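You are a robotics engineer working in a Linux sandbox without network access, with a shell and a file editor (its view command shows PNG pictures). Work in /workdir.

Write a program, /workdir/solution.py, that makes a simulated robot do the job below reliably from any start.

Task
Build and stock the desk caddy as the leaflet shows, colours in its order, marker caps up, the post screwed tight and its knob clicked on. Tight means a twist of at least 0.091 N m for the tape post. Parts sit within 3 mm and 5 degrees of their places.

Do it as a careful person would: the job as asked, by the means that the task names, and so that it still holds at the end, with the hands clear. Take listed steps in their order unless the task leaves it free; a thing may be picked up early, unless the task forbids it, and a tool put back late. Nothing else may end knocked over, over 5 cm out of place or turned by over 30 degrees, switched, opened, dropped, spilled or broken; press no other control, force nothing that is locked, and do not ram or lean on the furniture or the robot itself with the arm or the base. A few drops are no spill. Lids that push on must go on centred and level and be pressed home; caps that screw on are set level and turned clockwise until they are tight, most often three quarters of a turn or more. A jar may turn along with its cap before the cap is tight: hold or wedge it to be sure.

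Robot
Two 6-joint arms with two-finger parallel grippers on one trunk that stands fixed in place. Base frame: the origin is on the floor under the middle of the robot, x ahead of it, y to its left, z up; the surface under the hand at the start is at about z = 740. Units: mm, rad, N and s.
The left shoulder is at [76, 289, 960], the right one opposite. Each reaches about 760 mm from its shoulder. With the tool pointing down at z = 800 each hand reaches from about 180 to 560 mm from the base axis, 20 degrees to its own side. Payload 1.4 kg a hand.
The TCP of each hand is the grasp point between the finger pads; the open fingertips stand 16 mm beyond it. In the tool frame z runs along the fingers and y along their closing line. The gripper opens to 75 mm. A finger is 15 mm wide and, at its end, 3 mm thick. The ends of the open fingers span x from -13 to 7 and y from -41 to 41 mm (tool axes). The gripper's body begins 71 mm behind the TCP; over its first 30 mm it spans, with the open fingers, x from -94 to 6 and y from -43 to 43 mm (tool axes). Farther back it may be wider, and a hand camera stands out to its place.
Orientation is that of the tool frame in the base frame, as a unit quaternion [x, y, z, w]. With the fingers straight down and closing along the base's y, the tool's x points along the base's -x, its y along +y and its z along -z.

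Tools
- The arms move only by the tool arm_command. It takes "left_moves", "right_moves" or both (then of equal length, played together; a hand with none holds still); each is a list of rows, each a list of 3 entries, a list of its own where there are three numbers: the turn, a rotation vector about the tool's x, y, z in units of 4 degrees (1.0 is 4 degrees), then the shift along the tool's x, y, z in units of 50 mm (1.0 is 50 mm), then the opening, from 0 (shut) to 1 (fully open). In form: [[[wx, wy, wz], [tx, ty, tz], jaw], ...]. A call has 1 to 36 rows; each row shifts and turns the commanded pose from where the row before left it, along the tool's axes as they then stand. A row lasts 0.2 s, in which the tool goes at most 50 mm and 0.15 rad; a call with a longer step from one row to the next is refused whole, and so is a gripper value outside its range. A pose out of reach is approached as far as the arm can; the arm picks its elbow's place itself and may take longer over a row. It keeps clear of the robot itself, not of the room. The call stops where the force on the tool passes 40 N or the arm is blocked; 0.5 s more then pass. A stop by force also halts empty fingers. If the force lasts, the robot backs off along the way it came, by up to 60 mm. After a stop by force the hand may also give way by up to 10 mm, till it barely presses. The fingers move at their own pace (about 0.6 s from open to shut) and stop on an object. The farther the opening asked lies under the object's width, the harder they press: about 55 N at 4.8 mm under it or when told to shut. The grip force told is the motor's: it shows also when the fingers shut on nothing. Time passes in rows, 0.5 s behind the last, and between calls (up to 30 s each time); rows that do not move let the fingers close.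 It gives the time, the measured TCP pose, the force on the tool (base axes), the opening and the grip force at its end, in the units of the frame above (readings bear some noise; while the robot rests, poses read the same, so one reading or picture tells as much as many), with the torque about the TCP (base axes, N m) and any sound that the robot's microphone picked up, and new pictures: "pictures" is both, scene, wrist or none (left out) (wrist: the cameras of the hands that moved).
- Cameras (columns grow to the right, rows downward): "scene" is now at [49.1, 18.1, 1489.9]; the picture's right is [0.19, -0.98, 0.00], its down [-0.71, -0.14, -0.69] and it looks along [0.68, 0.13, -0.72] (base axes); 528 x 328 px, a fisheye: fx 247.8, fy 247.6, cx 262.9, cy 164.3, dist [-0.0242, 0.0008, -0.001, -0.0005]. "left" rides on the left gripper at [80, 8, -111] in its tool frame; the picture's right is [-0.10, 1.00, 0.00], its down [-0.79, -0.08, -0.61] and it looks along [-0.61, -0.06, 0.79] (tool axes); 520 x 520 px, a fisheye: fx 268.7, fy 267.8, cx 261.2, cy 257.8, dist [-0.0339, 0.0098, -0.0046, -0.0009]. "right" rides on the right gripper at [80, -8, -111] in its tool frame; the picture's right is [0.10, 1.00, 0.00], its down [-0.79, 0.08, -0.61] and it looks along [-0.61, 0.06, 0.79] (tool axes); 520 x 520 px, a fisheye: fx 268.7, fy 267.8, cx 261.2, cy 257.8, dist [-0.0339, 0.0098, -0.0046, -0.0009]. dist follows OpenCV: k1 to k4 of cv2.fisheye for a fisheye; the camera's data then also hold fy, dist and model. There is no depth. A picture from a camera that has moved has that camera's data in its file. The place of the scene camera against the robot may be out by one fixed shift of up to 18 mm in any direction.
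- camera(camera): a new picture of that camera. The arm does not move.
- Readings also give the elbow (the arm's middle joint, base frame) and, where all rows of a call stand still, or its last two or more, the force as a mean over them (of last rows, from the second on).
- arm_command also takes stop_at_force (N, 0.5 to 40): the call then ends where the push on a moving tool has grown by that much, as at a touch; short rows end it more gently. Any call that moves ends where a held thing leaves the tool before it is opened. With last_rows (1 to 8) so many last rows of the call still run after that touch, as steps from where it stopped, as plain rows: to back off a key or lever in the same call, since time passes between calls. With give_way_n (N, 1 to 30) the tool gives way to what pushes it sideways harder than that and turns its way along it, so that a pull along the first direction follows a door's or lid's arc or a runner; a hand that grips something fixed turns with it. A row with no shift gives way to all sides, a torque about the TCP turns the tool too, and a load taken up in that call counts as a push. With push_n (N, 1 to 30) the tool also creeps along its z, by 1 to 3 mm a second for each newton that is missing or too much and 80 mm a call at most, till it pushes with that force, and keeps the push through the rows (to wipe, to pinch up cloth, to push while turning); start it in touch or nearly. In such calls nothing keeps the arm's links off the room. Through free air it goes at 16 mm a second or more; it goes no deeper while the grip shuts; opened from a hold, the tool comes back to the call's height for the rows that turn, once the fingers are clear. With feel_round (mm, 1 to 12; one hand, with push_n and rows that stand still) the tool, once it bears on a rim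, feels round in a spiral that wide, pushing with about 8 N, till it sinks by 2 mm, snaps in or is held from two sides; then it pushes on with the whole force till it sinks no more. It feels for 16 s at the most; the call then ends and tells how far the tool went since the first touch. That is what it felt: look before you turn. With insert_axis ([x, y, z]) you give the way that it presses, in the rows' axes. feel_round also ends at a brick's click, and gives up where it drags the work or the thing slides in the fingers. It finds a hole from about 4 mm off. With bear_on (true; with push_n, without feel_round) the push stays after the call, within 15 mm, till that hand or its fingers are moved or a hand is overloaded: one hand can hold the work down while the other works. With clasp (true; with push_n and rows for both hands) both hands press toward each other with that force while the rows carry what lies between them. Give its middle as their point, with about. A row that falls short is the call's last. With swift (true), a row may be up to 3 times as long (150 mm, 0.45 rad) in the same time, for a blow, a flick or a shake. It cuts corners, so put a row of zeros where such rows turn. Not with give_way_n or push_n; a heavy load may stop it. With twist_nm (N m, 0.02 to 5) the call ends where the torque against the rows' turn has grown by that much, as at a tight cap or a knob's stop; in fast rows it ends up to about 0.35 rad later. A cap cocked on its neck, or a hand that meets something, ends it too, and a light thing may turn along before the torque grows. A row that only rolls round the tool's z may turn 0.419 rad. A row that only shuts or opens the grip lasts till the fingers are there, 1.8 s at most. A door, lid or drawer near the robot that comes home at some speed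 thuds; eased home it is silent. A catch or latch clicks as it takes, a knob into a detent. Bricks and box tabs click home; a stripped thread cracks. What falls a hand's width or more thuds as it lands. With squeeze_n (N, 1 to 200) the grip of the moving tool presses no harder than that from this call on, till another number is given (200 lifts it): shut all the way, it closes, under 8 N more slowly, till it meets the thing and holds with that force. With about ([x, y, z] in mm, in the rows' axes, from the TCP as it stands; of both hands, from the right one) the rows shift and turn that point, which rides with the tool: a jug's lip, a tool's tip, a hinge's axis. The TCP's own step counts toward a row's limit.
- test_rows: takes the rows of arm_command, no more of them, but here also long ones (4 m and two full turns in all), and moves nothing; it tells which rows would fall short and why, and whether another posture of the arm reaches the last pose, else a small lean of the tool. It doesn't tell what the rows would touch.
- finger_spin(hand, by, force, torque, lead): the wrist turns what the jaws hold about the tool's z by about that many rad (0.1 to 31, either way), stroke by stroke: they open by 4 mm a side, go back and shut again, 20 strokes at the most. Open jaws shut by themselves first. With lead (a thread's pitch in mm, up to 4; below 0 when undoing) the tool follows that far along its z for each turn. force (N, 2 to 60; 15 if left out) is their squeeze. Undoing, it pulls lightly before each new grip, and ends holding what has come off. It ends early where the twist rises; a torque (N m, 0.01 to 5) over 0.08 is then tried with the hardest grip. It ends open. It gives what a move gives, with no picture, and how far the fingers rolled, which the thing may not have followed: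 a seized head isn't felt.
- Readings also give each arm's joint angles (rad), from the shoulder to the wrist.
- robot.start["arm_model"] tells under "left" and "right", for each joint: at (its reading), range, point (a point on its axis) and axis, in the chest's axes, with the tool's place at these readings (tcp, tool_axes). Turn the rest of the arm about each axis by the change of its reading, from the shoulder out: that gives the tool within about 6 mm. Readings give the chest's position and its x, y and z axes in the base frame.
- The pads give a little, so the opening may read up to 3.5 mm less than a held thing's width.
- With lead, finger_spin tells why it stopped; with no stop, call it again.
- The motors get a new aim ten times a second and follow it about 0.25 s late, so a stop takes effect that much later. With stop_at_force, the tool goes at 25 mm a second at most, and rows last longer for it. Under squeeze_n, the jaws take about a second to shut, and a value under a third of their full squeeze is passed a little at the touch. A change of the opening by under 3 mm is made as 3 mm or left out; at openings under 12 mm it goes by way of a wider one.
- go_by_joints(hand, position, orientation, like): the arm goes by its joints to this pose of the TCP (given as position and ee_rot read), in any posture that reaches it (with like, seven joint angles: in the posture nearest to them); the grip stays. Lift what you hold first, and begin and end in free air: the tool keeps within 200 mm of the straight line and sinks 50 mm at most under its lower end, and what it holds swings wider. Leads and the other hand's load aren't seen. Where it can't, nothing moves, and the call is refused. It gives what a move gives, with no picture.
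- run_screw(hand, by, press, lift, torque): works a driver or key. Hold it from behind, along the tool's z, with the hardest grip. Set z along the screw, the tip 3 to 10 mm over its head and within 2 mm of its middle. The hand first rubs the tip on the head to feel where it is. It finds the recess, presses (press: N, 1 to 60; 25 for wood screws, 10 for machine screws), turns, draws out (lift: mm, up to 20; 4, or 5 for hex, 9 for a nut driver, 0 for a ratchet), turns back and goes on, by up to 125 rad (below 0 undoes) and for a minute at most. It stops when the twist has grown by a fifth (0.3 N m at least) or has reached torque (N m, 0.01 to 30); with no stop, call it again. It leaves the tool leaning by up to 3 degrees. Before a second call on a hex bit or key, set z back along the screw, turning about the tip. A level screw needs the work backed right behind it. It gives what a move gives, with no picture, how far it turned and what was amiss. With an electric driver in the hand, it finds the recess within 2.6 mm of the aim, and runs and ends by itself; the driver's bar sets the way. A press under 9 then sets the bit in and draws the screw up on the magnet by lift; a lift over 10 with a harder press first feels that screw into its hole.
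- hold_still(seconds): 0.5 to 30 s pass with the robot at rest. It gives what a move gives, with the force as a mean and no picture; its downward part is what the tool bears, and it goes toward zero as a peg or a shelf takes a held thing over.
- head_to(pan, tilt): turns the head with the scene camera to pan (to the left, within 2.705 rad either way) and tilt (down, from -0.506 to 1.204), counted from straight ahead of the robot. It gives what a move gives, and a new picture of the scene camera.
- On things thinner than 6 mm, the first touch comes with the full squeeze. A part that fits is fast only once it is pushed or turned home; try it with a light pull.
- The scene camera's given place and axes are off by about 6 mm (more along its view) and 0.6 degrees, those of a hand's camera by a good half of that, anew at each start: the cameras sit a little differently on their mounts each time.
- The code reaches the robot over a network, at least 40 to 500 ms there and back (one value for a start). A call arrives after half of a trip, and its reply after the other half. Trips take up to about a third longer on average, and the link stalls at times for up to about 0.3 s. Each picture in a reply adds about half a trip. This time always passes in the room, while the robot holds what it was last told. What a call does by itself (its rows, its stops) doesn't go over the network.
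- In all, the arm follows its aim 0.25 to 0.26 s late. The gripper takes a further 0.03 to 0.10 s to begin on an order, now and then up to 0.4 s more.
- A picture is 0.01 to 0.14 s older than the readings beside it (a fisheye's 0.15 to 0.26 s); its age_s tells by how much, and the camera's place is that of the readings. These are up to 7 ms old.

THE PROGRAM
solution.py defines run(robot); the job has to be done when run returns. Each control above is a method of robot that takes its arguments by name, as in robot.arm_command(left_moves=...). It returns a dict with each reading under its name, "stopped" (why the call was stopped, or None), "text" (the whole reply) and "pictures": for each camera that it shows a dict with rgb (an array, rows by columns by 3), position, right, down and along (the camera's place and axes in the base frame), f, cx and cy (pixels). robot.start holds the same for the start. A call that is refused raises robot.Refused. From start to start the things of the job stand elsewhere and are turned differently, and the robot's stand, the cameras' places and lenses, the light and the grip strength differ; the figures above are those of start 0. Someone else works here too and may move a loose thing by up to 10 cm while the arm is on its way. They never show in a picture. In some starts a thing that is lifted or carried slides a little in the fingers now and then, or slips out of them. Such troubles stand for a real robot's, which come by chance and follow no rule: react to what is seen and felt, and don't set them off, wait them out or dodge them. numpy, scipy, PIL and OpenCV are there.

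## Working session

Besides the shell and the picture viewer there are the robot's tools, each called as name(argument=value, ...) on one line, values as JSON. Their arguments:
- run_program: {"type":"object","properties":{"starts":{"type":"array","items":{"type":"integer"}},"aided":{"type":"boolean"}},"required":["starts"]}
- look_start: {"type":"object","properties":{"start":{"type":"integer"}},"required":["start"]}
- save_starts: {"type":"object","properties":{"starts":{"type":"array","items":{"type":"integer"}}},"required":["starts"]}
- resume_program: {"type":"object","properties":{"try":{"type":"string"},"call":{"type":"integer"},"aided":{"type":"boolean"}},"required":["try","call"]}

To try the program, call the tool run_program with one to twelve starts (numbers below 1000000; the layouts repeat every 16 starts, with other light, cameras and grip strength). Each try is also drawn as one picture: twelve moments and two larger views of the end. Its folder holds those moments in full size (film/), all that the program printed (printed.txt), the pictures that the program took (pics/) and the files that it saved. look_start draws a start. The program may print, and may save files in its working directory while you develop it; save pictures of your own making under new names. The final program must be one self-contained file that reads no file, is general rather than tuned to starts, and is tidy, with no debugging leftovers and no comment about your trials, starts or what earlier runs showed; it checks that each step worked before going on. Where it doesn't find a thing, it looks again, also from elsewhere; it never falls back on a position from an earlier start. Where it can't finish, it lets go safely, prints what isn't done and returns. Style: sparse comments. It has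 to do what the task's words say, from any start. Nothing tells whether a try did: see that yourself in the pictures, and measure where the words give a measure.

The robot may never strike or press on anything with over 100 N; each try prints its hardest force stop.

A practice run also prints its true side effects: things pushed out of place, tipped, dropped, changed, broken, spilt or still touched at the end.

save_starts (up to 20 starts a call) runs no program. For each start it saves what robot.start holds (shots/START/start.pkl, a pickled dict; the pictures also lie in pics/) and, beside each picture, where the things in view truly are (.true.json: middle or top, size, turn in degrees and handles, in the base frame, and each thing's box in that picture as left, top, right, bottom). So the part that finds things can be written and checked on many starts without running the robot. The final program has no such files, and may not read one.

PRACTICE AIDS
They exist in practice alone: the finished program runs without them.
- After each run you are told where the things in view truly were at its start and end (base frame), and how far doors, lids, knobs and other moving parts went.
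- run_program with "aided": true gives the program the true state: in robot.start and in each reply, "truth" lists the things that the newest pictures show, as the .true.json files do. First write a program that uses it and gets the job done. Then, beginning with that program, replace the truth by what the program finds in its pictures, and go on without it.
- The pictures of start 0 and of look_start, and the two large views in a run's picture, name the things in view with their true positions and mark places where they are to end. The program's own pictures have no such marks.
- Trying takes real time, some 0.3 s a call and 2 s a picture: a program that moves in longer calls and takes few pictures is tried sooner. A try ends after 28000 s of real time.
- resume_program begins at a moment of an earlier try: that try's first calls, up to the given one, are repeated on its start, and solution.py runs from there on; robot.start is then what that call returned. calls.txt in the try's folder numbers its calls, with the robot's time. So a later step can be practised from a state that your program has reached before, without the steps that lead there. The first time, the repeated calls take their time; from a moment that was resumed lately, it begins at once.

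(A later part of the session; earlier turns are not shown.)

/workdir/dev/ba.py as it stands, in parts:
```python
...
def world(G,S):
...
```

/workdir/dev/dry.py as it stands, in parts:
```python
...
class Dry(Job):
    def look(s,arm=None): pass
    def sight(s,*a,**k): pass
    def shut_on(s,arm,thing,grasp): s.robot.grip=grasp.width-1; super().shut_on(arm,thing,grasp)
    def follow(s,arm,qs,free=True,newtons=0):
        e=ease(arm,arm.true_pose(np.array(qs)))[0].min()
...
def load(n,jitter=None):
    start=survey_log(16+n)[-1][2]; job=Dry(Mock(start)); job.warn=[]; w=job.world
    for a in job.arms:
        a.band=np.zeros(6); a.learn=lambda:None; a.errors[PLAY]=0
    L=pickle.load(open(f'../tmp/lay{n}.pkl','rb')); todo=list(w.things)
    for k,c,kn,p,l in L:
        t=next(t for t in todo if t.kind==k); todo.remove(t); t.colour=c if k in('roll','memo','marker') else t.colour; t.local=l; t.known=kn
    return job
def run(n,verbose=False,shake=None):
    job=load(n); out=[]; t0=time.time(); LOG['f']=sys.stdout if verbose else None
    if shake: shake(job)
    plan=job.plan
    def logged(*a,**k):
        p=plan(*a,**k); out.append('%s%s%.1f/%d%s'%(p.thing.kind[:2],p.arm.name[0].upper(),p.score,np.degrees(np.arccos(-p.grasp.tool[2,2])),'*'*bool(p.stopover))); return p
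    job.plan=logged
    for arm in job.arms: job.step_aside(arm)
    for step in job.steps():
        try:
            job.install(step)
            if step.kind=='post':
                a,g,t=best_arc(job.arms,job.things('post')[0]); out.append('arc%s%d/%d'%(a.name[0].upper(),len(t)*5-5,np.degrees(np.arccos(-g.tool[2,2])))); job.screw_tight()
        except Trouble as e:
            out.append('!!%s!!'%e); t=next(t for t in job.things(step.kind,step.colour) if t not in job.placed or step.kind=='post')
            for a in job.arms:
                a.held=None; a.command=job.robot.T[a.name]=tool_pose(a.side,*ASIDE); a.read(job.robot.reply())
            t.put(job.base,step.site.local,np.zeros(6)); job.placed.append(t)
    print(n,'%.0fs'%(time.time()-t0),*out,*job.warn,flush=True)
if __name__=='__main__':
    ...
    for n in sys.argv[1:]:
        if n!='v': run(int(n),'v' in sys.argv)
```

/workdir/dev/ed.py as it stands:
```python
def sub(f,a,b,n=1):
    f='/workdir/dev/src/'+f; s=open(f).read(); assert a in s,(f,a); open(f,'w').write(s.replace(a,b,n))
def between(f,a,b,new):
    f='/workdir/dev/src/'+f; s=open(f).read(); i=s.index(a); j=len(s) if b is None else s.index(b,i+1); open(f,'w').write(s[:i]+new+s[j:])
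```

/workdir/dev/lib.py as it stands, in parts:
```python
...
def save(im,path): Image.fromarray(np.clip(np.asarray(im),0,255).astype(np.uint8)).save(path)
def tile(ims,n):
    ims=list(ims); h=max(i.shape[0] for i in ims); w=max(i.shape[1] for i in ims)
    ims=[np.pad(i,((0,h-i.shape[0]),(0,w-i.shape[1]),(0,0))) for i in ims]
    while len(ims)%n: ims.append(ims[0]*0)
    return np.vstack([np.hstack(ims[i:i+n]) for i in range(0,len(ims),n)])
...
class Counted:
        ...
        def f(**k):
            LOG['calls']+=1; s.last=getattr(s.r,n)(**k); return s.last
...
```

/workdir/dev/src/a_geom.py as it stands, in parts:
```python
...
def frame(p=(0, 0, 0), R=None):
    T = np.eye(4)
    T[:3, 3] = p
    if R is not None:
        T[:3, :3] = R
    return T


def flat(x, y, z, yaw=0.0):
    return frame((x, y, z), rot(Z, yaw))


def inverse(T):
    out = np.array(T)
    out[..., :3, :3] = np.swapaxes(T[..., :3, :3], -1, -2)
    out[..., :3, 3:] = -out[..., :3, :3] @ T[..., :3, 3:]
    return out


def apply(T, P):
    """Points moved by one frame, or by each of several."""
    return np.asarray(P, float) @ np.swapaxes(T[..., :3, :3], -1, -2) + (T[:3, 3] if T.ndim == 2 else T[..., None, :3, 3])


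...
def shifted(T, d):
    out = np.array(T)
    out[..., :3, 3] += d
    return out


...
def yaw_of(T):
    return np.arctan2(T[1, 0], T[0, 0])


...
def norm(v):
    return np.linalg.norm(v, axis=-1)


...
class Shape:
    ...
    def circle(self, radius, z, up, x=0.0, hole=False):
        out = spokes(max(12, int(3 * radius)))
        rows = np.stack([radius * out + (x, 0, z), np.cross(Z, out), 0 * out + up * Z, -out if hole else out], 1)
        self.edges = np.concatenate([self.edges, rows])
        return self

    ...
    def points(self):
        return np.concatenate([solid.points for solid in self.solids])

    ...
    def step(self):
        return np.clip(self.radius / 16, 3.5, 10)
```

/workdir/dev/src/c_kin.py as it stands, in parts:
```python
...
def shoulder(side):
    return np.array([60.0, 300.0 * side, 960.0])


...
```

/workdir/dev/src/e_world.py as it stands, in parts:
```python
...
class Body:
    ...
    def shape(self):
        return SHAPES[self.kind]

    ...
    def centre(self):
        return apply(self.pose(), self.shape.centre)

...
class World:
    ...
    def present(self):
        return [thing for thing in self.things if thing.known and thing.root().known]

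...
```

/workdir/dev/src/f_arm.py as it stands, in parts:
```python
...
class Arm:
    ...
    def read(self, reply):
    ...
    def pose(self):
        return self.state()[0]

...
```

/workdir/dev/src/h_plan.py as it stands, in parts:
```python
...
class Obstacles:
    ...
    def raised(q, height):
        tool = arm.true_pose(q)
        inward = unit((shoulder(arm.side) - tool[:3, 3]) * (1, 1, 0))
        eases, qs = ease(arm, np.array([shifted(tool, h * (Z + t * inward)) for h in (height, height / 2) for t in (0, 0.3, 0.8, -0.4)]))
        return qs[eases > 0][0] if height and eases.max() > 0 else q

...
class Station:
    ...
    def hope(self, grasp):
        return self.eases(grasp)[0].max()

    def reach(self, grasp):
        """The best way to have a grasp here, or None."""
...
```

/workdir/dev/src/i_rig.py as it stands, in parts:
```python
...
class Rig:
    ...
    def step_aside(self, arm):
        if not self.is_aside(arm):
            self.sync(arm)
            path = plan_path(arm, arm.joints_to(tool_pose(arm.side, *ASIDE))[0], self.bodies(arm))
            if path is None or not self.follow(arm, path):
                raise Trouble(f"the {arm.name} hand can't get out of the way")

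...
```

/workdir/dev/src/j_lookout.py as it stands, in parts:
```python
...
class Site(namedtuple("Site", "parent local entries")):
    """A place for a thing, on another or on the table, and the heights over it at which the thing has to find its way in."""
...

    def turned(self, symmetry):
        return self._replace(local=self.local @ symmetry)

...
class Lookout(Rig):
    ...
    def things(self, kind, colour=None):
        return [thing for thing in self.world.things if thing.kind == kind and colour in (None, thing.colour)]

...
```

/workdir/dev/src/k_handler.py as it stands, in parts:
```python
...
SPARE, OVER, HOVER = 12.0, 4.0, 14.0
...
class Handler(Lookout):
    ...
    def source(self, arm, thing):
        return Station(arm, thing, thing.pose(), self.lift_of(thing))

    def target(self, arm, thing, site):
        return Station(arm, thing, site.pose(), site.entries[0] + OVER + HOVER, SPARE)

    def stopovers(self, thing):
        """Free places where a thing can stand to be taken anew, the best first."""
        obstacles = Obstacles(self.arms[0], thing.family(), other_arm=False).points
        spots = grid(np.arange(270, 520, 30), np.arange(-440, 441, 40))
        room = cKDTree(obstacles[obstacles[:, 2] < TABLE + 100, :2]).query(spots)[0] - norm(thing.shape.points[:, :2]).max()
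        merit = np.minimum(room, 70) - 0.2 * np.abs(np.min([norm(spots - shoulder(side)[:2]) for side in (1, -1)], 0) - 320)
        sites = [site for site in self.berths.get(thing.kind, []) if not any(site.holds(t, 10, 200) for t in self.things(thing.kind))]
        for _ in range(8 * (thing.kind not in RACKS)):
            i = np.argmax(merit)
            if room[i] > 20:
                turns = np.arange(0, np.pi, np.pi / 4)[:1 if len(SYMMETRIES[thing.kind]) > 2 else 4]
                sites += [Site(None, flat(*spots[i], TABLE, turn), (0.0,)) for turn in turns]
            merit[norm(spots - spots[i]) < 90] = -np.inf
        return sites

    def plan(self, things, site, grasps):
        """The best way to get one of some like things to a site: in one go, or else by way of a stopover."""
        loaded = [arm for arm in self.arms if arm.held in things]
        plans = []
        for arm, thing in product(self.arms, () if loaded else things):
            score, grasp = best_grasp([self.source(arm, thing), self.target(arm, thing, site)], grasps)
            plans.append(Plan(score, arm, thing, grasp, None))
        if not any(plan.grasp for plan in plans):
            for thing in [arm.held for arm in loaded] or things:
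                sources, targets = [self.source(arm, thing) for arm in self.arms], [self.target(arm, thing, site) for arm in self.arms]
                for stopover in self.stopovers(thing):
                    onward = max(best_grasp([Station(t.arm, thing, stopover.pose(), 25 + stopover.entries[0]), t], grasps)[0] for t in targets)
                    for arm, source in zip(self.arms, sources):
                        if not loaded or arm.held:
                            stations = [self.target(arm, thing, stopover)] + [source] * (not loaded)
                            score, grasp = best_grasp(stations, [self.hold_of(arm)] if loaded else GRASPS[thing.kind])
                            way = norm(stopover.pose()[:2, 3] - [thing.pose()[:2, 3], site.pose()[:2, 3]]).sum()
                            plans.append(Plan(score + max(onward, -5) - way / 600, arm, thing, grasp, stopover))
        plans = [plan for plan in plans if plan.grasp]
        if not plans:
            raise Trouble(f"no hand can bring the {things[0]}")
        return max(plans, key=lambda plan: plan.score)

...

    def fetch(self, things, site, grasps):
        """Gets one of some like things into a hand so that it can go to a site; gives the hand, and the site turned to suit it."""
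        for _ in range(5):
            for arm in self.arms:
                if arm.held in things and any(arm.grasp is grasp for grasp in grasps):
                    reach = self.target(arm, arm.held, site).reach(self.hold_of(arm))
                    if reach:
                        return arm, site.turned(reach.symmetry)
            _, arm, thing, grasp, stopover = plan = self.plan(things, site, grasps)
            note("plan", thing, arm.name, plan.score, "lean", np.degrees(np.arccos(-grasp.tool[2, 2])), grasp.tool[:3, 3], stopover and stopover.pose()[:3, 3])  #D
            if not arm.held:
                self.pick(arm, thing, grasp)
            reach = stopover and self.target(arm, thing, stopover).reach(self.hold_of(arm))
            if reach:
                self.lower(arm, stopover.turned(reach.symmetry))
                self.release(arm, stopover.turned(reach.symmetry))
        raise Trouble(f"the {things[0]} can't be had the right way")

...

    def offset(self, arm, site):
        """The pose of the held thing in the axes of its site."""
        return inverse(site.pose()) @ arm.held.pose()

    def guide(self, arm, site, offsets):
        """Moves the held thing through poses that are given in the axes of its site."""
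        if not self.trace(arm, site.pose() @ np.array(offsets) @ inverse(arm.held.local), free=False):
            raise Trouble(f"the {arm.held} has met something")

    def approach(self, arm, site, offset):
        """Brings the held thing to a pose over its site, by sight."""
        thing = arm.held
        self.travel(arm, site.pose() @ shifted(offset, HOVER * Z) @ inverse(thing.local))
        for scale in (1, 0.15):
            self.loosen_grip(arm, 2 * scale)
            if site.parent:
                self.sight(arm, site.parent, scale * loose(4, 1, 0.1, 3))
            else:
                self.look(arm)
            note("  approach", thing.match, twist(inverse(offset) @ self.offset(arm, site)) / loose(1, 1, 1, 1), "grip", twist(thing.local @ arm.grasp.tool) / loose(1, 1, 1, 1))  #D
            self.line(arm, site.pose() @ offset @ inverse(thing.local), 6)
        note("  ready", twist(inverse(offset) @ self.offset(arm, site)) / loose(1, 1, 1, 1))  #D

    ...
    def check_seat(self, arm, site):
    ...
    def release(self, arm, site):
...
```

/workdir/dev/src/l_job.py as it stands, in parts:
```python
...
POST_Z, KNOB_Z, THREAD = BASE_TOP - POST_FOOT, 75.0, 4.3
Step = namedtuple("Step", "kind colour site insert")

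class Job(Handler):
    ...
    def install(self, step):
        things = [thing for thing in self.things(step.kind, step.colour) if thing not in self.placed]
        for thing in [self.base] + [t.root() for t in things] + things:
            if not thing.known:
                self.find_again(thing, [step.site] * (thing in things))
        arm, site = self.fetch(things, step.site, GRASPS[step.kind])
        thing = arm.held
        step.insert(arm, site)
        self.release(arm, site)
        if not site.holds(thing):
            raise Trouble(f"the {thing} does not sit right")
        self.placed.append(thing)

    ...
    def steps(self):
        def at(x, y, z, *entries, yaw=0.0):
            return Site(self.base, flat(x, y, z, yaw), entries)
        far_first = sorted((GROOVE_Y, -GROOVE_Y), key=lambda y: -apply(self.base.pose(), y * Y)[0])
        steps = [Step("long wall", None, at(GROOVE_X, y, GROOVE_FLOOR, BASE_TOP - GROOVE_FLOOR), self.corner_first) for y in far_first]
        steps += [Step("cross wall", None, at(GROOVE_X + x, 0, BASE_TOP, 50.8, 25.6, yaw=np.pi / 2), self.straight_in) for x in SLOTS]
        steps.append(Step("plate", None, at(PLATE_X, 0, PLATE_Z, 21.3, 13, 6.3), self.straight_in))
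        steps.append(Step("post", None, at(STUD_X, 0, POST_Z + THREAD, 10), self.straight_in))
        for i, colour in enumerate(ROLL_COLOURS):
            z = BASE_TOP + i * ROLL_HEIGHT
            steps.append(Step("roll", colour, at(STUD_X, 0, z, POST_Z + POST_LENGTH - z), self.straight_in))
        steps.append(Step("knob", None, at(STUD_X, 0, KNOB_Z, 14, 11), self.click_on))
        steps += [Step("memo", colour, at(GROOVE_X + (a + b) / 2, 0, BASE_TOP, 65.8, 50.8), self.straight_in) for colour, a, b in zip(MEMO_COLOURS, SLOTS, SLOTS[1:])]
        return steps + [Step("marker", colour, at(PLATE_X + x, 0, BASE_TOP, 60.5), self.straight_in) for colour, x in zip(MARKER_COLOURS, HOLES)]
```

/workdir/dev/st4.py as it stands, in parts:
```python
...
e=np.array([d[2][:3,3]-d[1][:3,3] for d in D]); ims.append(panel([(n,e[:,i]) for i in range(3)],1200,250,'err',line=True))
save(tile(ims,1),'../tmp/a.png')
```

```bash
cd /workdir/dev; python - <<'EOF'
s=open('dry.py').read()
s=s.replace("    def sight(s,*a,**k): pass\n","    def sight(s,*a,**k): pass\n    def check_seat(s,*a): pass\n")
s=s.replace("out.append('!!%s!!'%e)","out.append('!!%s!!'%str(e).replace('no hand can bring the','NO').replace(\"can't be had the right way\",'LOOP'))")
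s=s.replace("print(n,'%.0fs'%(time.time()-t0),*out,*job.warn,flush=True)","print(n,'%.0fs'%(time.time()-t0),*[o for i,o in enumerate(out) if ('a' in sys.argv or o[0] in '!a' or '*' in o or float(o[3:].split('/')[0])<1.05) and '-3' not in o],*job.warn,flush=True)").replace("if n!='v'","if n.isdigit()")
open('dry.py','w').write(s)
EOF
cat > d1.py <<'EOF'
from dry import *
for n in map(int,sys.argv[2:]):
    job=load(n); kind=sys.argv[1]
    for a in job.arms: job.step_aside(a)
    for st in job.steps():
        t=next(t for t in job.things(st.kind,st.colour) if t not in job.placed)
        if kind in str(t): break
        t.put(job.base,st.site.local,np.zeros(6)); job.placed.append(t)
    print(n,t,t.pose()[:3,3],t.pose()[:3,2],'site',st.site.pose()[:3,3],np.degrees(yaw_of(job.base.pose())).round())
    for a in job.arms:
        for name,S in (('src',job.source(a,t)),('dst',job.target(a,t,st.site))):
            G=GRASPS[t.kind]; f=lambda gs:sorted({int(round(np.degrees(np.arctan2(g.tool[0,2]+g.tool[1,2],-g.tool[2,2])))) for g in gs})
            print('  ',a.name,name,'hope',len([g for g in G if S.hope(g)>0]),'ok',f([g for g in G if S.reach(g)]))
EOF
python d1.py knob 14; python d1.py post 0 2 10
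```

```text
14 knob [ 556.13 -333.36  737.76] [0. 0. 1.] site [446.05 -10.4  814.63] -101.0
   left src hope 0 ok []
   left dst hope 13 ok [-50, -45, -40, -30, -20, -10, 0, 10, 20, 30, 40, 45, 50]
   right src hope 13 ok []
   right dst hope 13 ok [-50, -45, -40, -30, -20, -10, 0, 10, 20, 30, 40, 45, 50]
0 post [ 517.52 -169.03  752.8 ] [-0.15 -0.99  0.  ] site [ 429.61 -135.09  755.54] -88.0
   left src hope 54 ok []
   left dst hope 34 ok [-60, -50, -40, -30, 30, 40, 50, 60, 70]
   right src hope 70 ok [-100]
   right dst hope 48 ok [-50, -40, -30, -20, -10, 0, 10, 20, 30, 40, 50, 60, 70]
2 post [ 350.43 -462.45  752.8 ] [-0.98  0.2   0.  ] site [ 420.27 -246.51  755.44] -87.0
   left src hope 0 ok []
   left dst hope 18 ok [50, 60]
   right src hope 44 ok [-100, -90, -80, -70, -60]
   right dst hope 48 ok [-30, -20, -10, 0, 10, 20, 30, 40, 50, 60, 70]
10 post [ 351.8  -327.16  752.8 ] [-1.   -0.07  0.  ] site [454.6  151.82 755.69] 84.0
   left src hope 54 ok []
   left dst hope 48 ok [-50, -40, -30, -20, -10, 0, 10, 20, 30, 40, 50, 60, 70]
   right src hope 52 ok [-100, -90, -80, -70, -60]
   right dst hope 22 ok [30, 40, 50, 60]
```

```bash
cd /workdir/dev; python - <<'EOF'
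from ed import *
from lib import *
for n in range(16):
    L=pickle.load(open(f'../tmp/lay{n}.pkl','rb'))
    for k,c,kn,p,l in L:
        if k=='knob': l[2,3]=TABLE
        if k=='post': l[2,3]=TABLE+POST_RADIUS
    pickle.dump(L,open(f'../tmp/lay{n}.pkl','wb'))
sub('j_lookout.py','''    def turned(self, symmetry):''','''    def axes(self):
        return (np.eye(4) if self.parent is None else self.parent.pose()) @ frame(self.local[:3, 3])

    def off_by(self, offsets):
        """The poses of a thing that is off this place by some motions, given in upright axes."""
        return self.axes() @ offsets @ frame(R=self.local[:3, :3])

    def offset(self, thing):
        return inverse(self.axes()) @ thing.pose() @ frame(R=self.local[:3, :3].T)

    def turned(self, symmetry):''')
between('k_handler.py','    def offset(','    def guide(','')
s=open('src/k_handler.py').read()
s=s.replace('self.offset(arm, site)','site.offset(arm.held)').replace('site.pose() @ np.array(offsets) @','site.off_by(np.array(offsets)) @').replace('site.pose() @ shifted(offset, HOVER * Z) @','site.off_by(shifted(offset, HOVER * Z)) @').replace('site.pose() @ offset @','site.off_by(offset) @')
s=s.replace('that are given in the axes of its site','that are given as offsets from its site')
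open('src/k_handler.py','w').write(s)
sub('k_handler.py','''                turns = np.arange(0, np.pi, np.pi / 4)[:1 if len(SYMMETRIES[thing.kind]) > 2 else 4]
                sites += [Site(None, flat(*spots[i], TABLE, turn), (0.0,)) for turn in turns]''','''                for rest, turns in USUAL_RESTS[thing.kind]:
                    sites += [Site(None, flat(*spots[i], 0, turn) @ rest, (0.0,)) for turn in np.arange(0, turns[-1] - 0.01 or 1, np.pi / 4)]''')
sub('k_handler.py','np.arange(0, turns[-1] - 0.01 or 1, np.pi / 4)','np.arange(0, max(turns[-1] - 0.01, 0.01), np.pi / 4)')
sub('k_handler.py','- norm(thing.shape.points[:, :2]).max()','- thing.shape.radius')
sub('l_job.py','''Step = namedtuple("Step", "kind colour site insert")''','''Step = namedtuple("Step", "kind colour site insert slide", defaults=[0.0])''')
sub('l_job.py','''        arm, site = self.fetch(things, step.site, GRASPS[step.kind])
        thing = arm.held
        step.insert(arm, site)
        self.release(arm, site)''','''        arm, site = self.fetch(things, step.site.raised(step.slide))
        thing = arm.held
        step.insert(arm, site)
        site = site.raised(-step.slide)
        self.release(arm, site)''')
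sub('j_lookout.py','''    def turned(self, symmetry):''','''    def raised(self, height):
        return Site(self.parent, shifted(self.local, height * Z), tuple(entry - height for entry in self.entries))

    def turned(self, symmetry):''')
sub('l_job.py','POST_Z + POST_LENGTH - z), self.straight_in))','POST_Z + POST_LENGTH - z), self.straight_in, ROLL_HEIGHT * (i == 0)))')
s=open('src/k_handler.py').read()
s=s.replace('def plan(self, things, site, grasps):','def plan(self, things, site):').replace('def fetch(self, things, site, grasps):','def fetch(self, things, site):').replace('self.plan(things, site, grasps)','self.plan(things, site)')
s=s.replace('''        plans = []
''','''        plans, grasps = [], GRASPS[things[0].kind]
''').replace('if loaded else GRASPS[thing.kind])','if loaded else grasps)').replace(' and any(arm.grasp is grasp for grasp in grasps):',':')
open('src/k_handler.py','w').write(s)
EOF
cat > dry16.sh <<'EOF'
export OMP_NUM_THREADS=1; cd /workdir/dev; (timeout 570 python dry.py $1 0 1 2 3 4 5 6 15 > ../tmp/o1 2>&1 &  timeout 570 python dry.py $1 7 8 9 10 11 12 13 14 > ../tmp/o2 2>&1; wait); cat ../tmp/o1 ../tmp/o2 | cut -c1-400
EOF
bash dry16.sh
```

```text
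0 118s poR1.9/100* arcR105/0 !!no free way for the right hand!! roR0.9/10
1 101s poR1.9/119* arcR105/10
2 94s poR2.4/80* arcR105/0
3 49s loR0.4/50 plL0.4/19 arcR105/29 roR0.6/10 roL0.9/29 meL0.3/40 !!the pink memo LOOP!! maR0.8/50 U-0.23
4 16s arcR105/10 !!NO purple roll!! roR0.8/19 U-0.23
5 121s poR2.9/50* arcR75/19
6 23s arcR105/29 roL0.8/29 roL0.8/29 !!NO black roll!! meL1.7/40*
15 18s arcR105/10 !!no free way for the right hand!!
7 103s loL0.7/50 !!the cross wall LOOP!! !!NO plate!! !!NO post!! meL2.4/0*
8 72s !!NO post!! !!NO white roll!!
9 13s arcL90/29 maR1.0/50
10 90s loL1.0/19 loL0.9/29 poR2.2/90* arcL105/0 roR2.3/0* roL1.0/19 roR2.0/0* roL1.0/19
11 15s loR1.0/50 plL0.8/19 arcR105/10 !!NO knob!!
12 15s arcL105/10
13 109s poR3.0/50* arcR105/0
14 15s arcR105/10
```

```bash
cd /workdir/dev; export OMP_NUM_THREADS=1; python d1.py purple 4; python d1.py black 6; python d1.py knob 11; python d1.py white 8; python d1.py post 7 8; python d1.py plate 7; python d1.py pink 3
```

```text
4 purple roll [ 721.78 -228.16  740.  ] [0. 0. 1.] site [499.08 -85.5  753.05] -76.0
   left src hope 0 ok []
   left dst hope 6 ok [45]
   right src hope 2 ok []
   right dst hope 13 ok [30, 40, 45, 50]
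6 black roll [ 659.47 -218.75  740.  ] [0. 0. 1.] site [506.11 -12.58 783.11] -84.0
   left src hope 0 ok []
   left dst hope 11 ok [-50, -45, -40, -30, -10, 20, 30, 40, 45, 50]
   right src hope 4 ok []
   right dst hope 11 ok [-10, 20, 30, 40, 45, 50]
11 knob [ 676.47 -449.28  740.  ] [0. 0. 1.] site [ 525.77 -126.22  814.46] -93.0
   left src hope 0 ok []
   left dst hope 3 ok [40, 45, 50]
   right src hope 3 ok []
   right dst hope 13 ok [-45, -40, -30, -20, -10, 0, 10, 20, 30, 40, 45, 50]
8 white roll [ 685.76 -253.9   740.  ] [0. 0. 1.] site [ 418.75 -136.73  798.14] -95.0
   left src hope 0 ok []
   left dst hope 9 ok [-50, -45, -40, -30, -20, 30, 40, 45, 50]
   right src hope 3 ok []
   right dst hope 13 ok [-30, -20, -10, 0, 10, 20, 30, 40, 45, 50]
7 post [ 607.18 -427.06  753.2 ] [ 0.77 -0.64  0.  ] site [ 544.29 -181.34  755.4 ] -86.0
   left src hope 0 ok []
   left dst hope 21 ok [50, 60, 70]
   right src hope 51 ok []
   right dst hope 49 ok [-20, -10, 0, 10, 20, 30, 40, 50, 60, 70]
8 post [ 605.36 -272.04  753.2 ] [-0.02  1.    0.  ] site [ 418.76 -136.75  755.64] -95.0
   left src hope 0 ok []
   left dst hope 36 ok [-60, -50, -40, -30, -20, 30, 40, 50, 60, 70]
   right src hope 72 ok []
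   right dst hope 48 ok [-40, -30, -20, -10, 0, 10, 20, 30, 40, 50, 60, 70]
7 plate [636.39 334.34 739.92] [0. 0. 1.] site [536.71 -66.98 797.78] -86.0
   left src hope 0 ok []
   left dst hope 11 ok [40, 45, 50]
   right src hope 0 ok []
   right dst hope 52 ok [-40, -30, -20, -10, 0, 20, 30, 40, 45, 50]
3 pink memo [398.78 282.37 740.  ] [0. 0. 1.] site [555.5  152.86 753.29] -104.0
   left src hope 35 ok [-50, -45, -40, -30, -20, -10, 0, 10, 20, 30, 40, 45, 50]
   left dst hope 10 ok []
   right src hope 0 ok []
   right dst hope 0 ok []
```

```bash
cd /workdir/dev; export OMP_NUM_THREADS=1; python dry.py v 15 2>&1 | grep -E "plan|NO|free|^15" | tail -8 | cut -c1-200; cat > d2.py <<'EOF'
from dry import *
# top view of a layout
def top(n,k=0.8):
    job=load(n); im=np.full((int(640*k),int(1300*k),3),255,np.uint8); f=lambda P:np.c_[(650-P[:,1])*k,(760-P[:,0])*k].round().astype(np.int32)
    for t in job.world.present():
        for s in t.shape.solids: cv2.polylines(im,[cv2.convexHull(f(apply(t.pose(),s.points)))],True,(0,0,0) if t.kind in('base','leaflet') or 'rack' in t.kind else (200,0,0))
        if t.kind in('roll','memo','post','knob','plate'): cv2.putText(im,str(t)[:6],tuple(f(t.centre()[None])[0]),0,0.4,(0,0,255))
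    for side in(1,-1):
        for r in (520,560,600,640): cv2.circle(im,tuple(f(shoulder(side)[None])[0]),int(r*k),(190,220,190))
    cv2.putText(im,str(n),(5,20),0,0.7,(0,0,0),2); return im
save(tile([top(int(n),0.6) for n in sys.argv[1:]],2),'../tmp/a.png')
EOF
python d2.py 3 4 6 7 8 11
```

```text
[0] plan white roll right 1.97 lean 0.00 (0.0 0.0 18.5) None
[0] plan knob right 2.00 lean 0.00 (0.0 0.0 18.5) None
[0] plan yellow memo left 1.85 lean 0.00 (0.0 0.0 75.0) None
[0] plan pink memo left 1.79 lean 10.00 (-1.2 0.0 74.9) None
[0] plan red marker right 1.44 lean 40.00 (-4.5 0.0 113.4) None
[0] plan blue marker right 1.60 lean 30.00 (-3.5 0.0 114.1) None
[0] plan green marker right 1.60 lean 30.00 (-3.5 0.0 114.1) None
15 17s arcR105/10 !!no free way for the right hand!!
```

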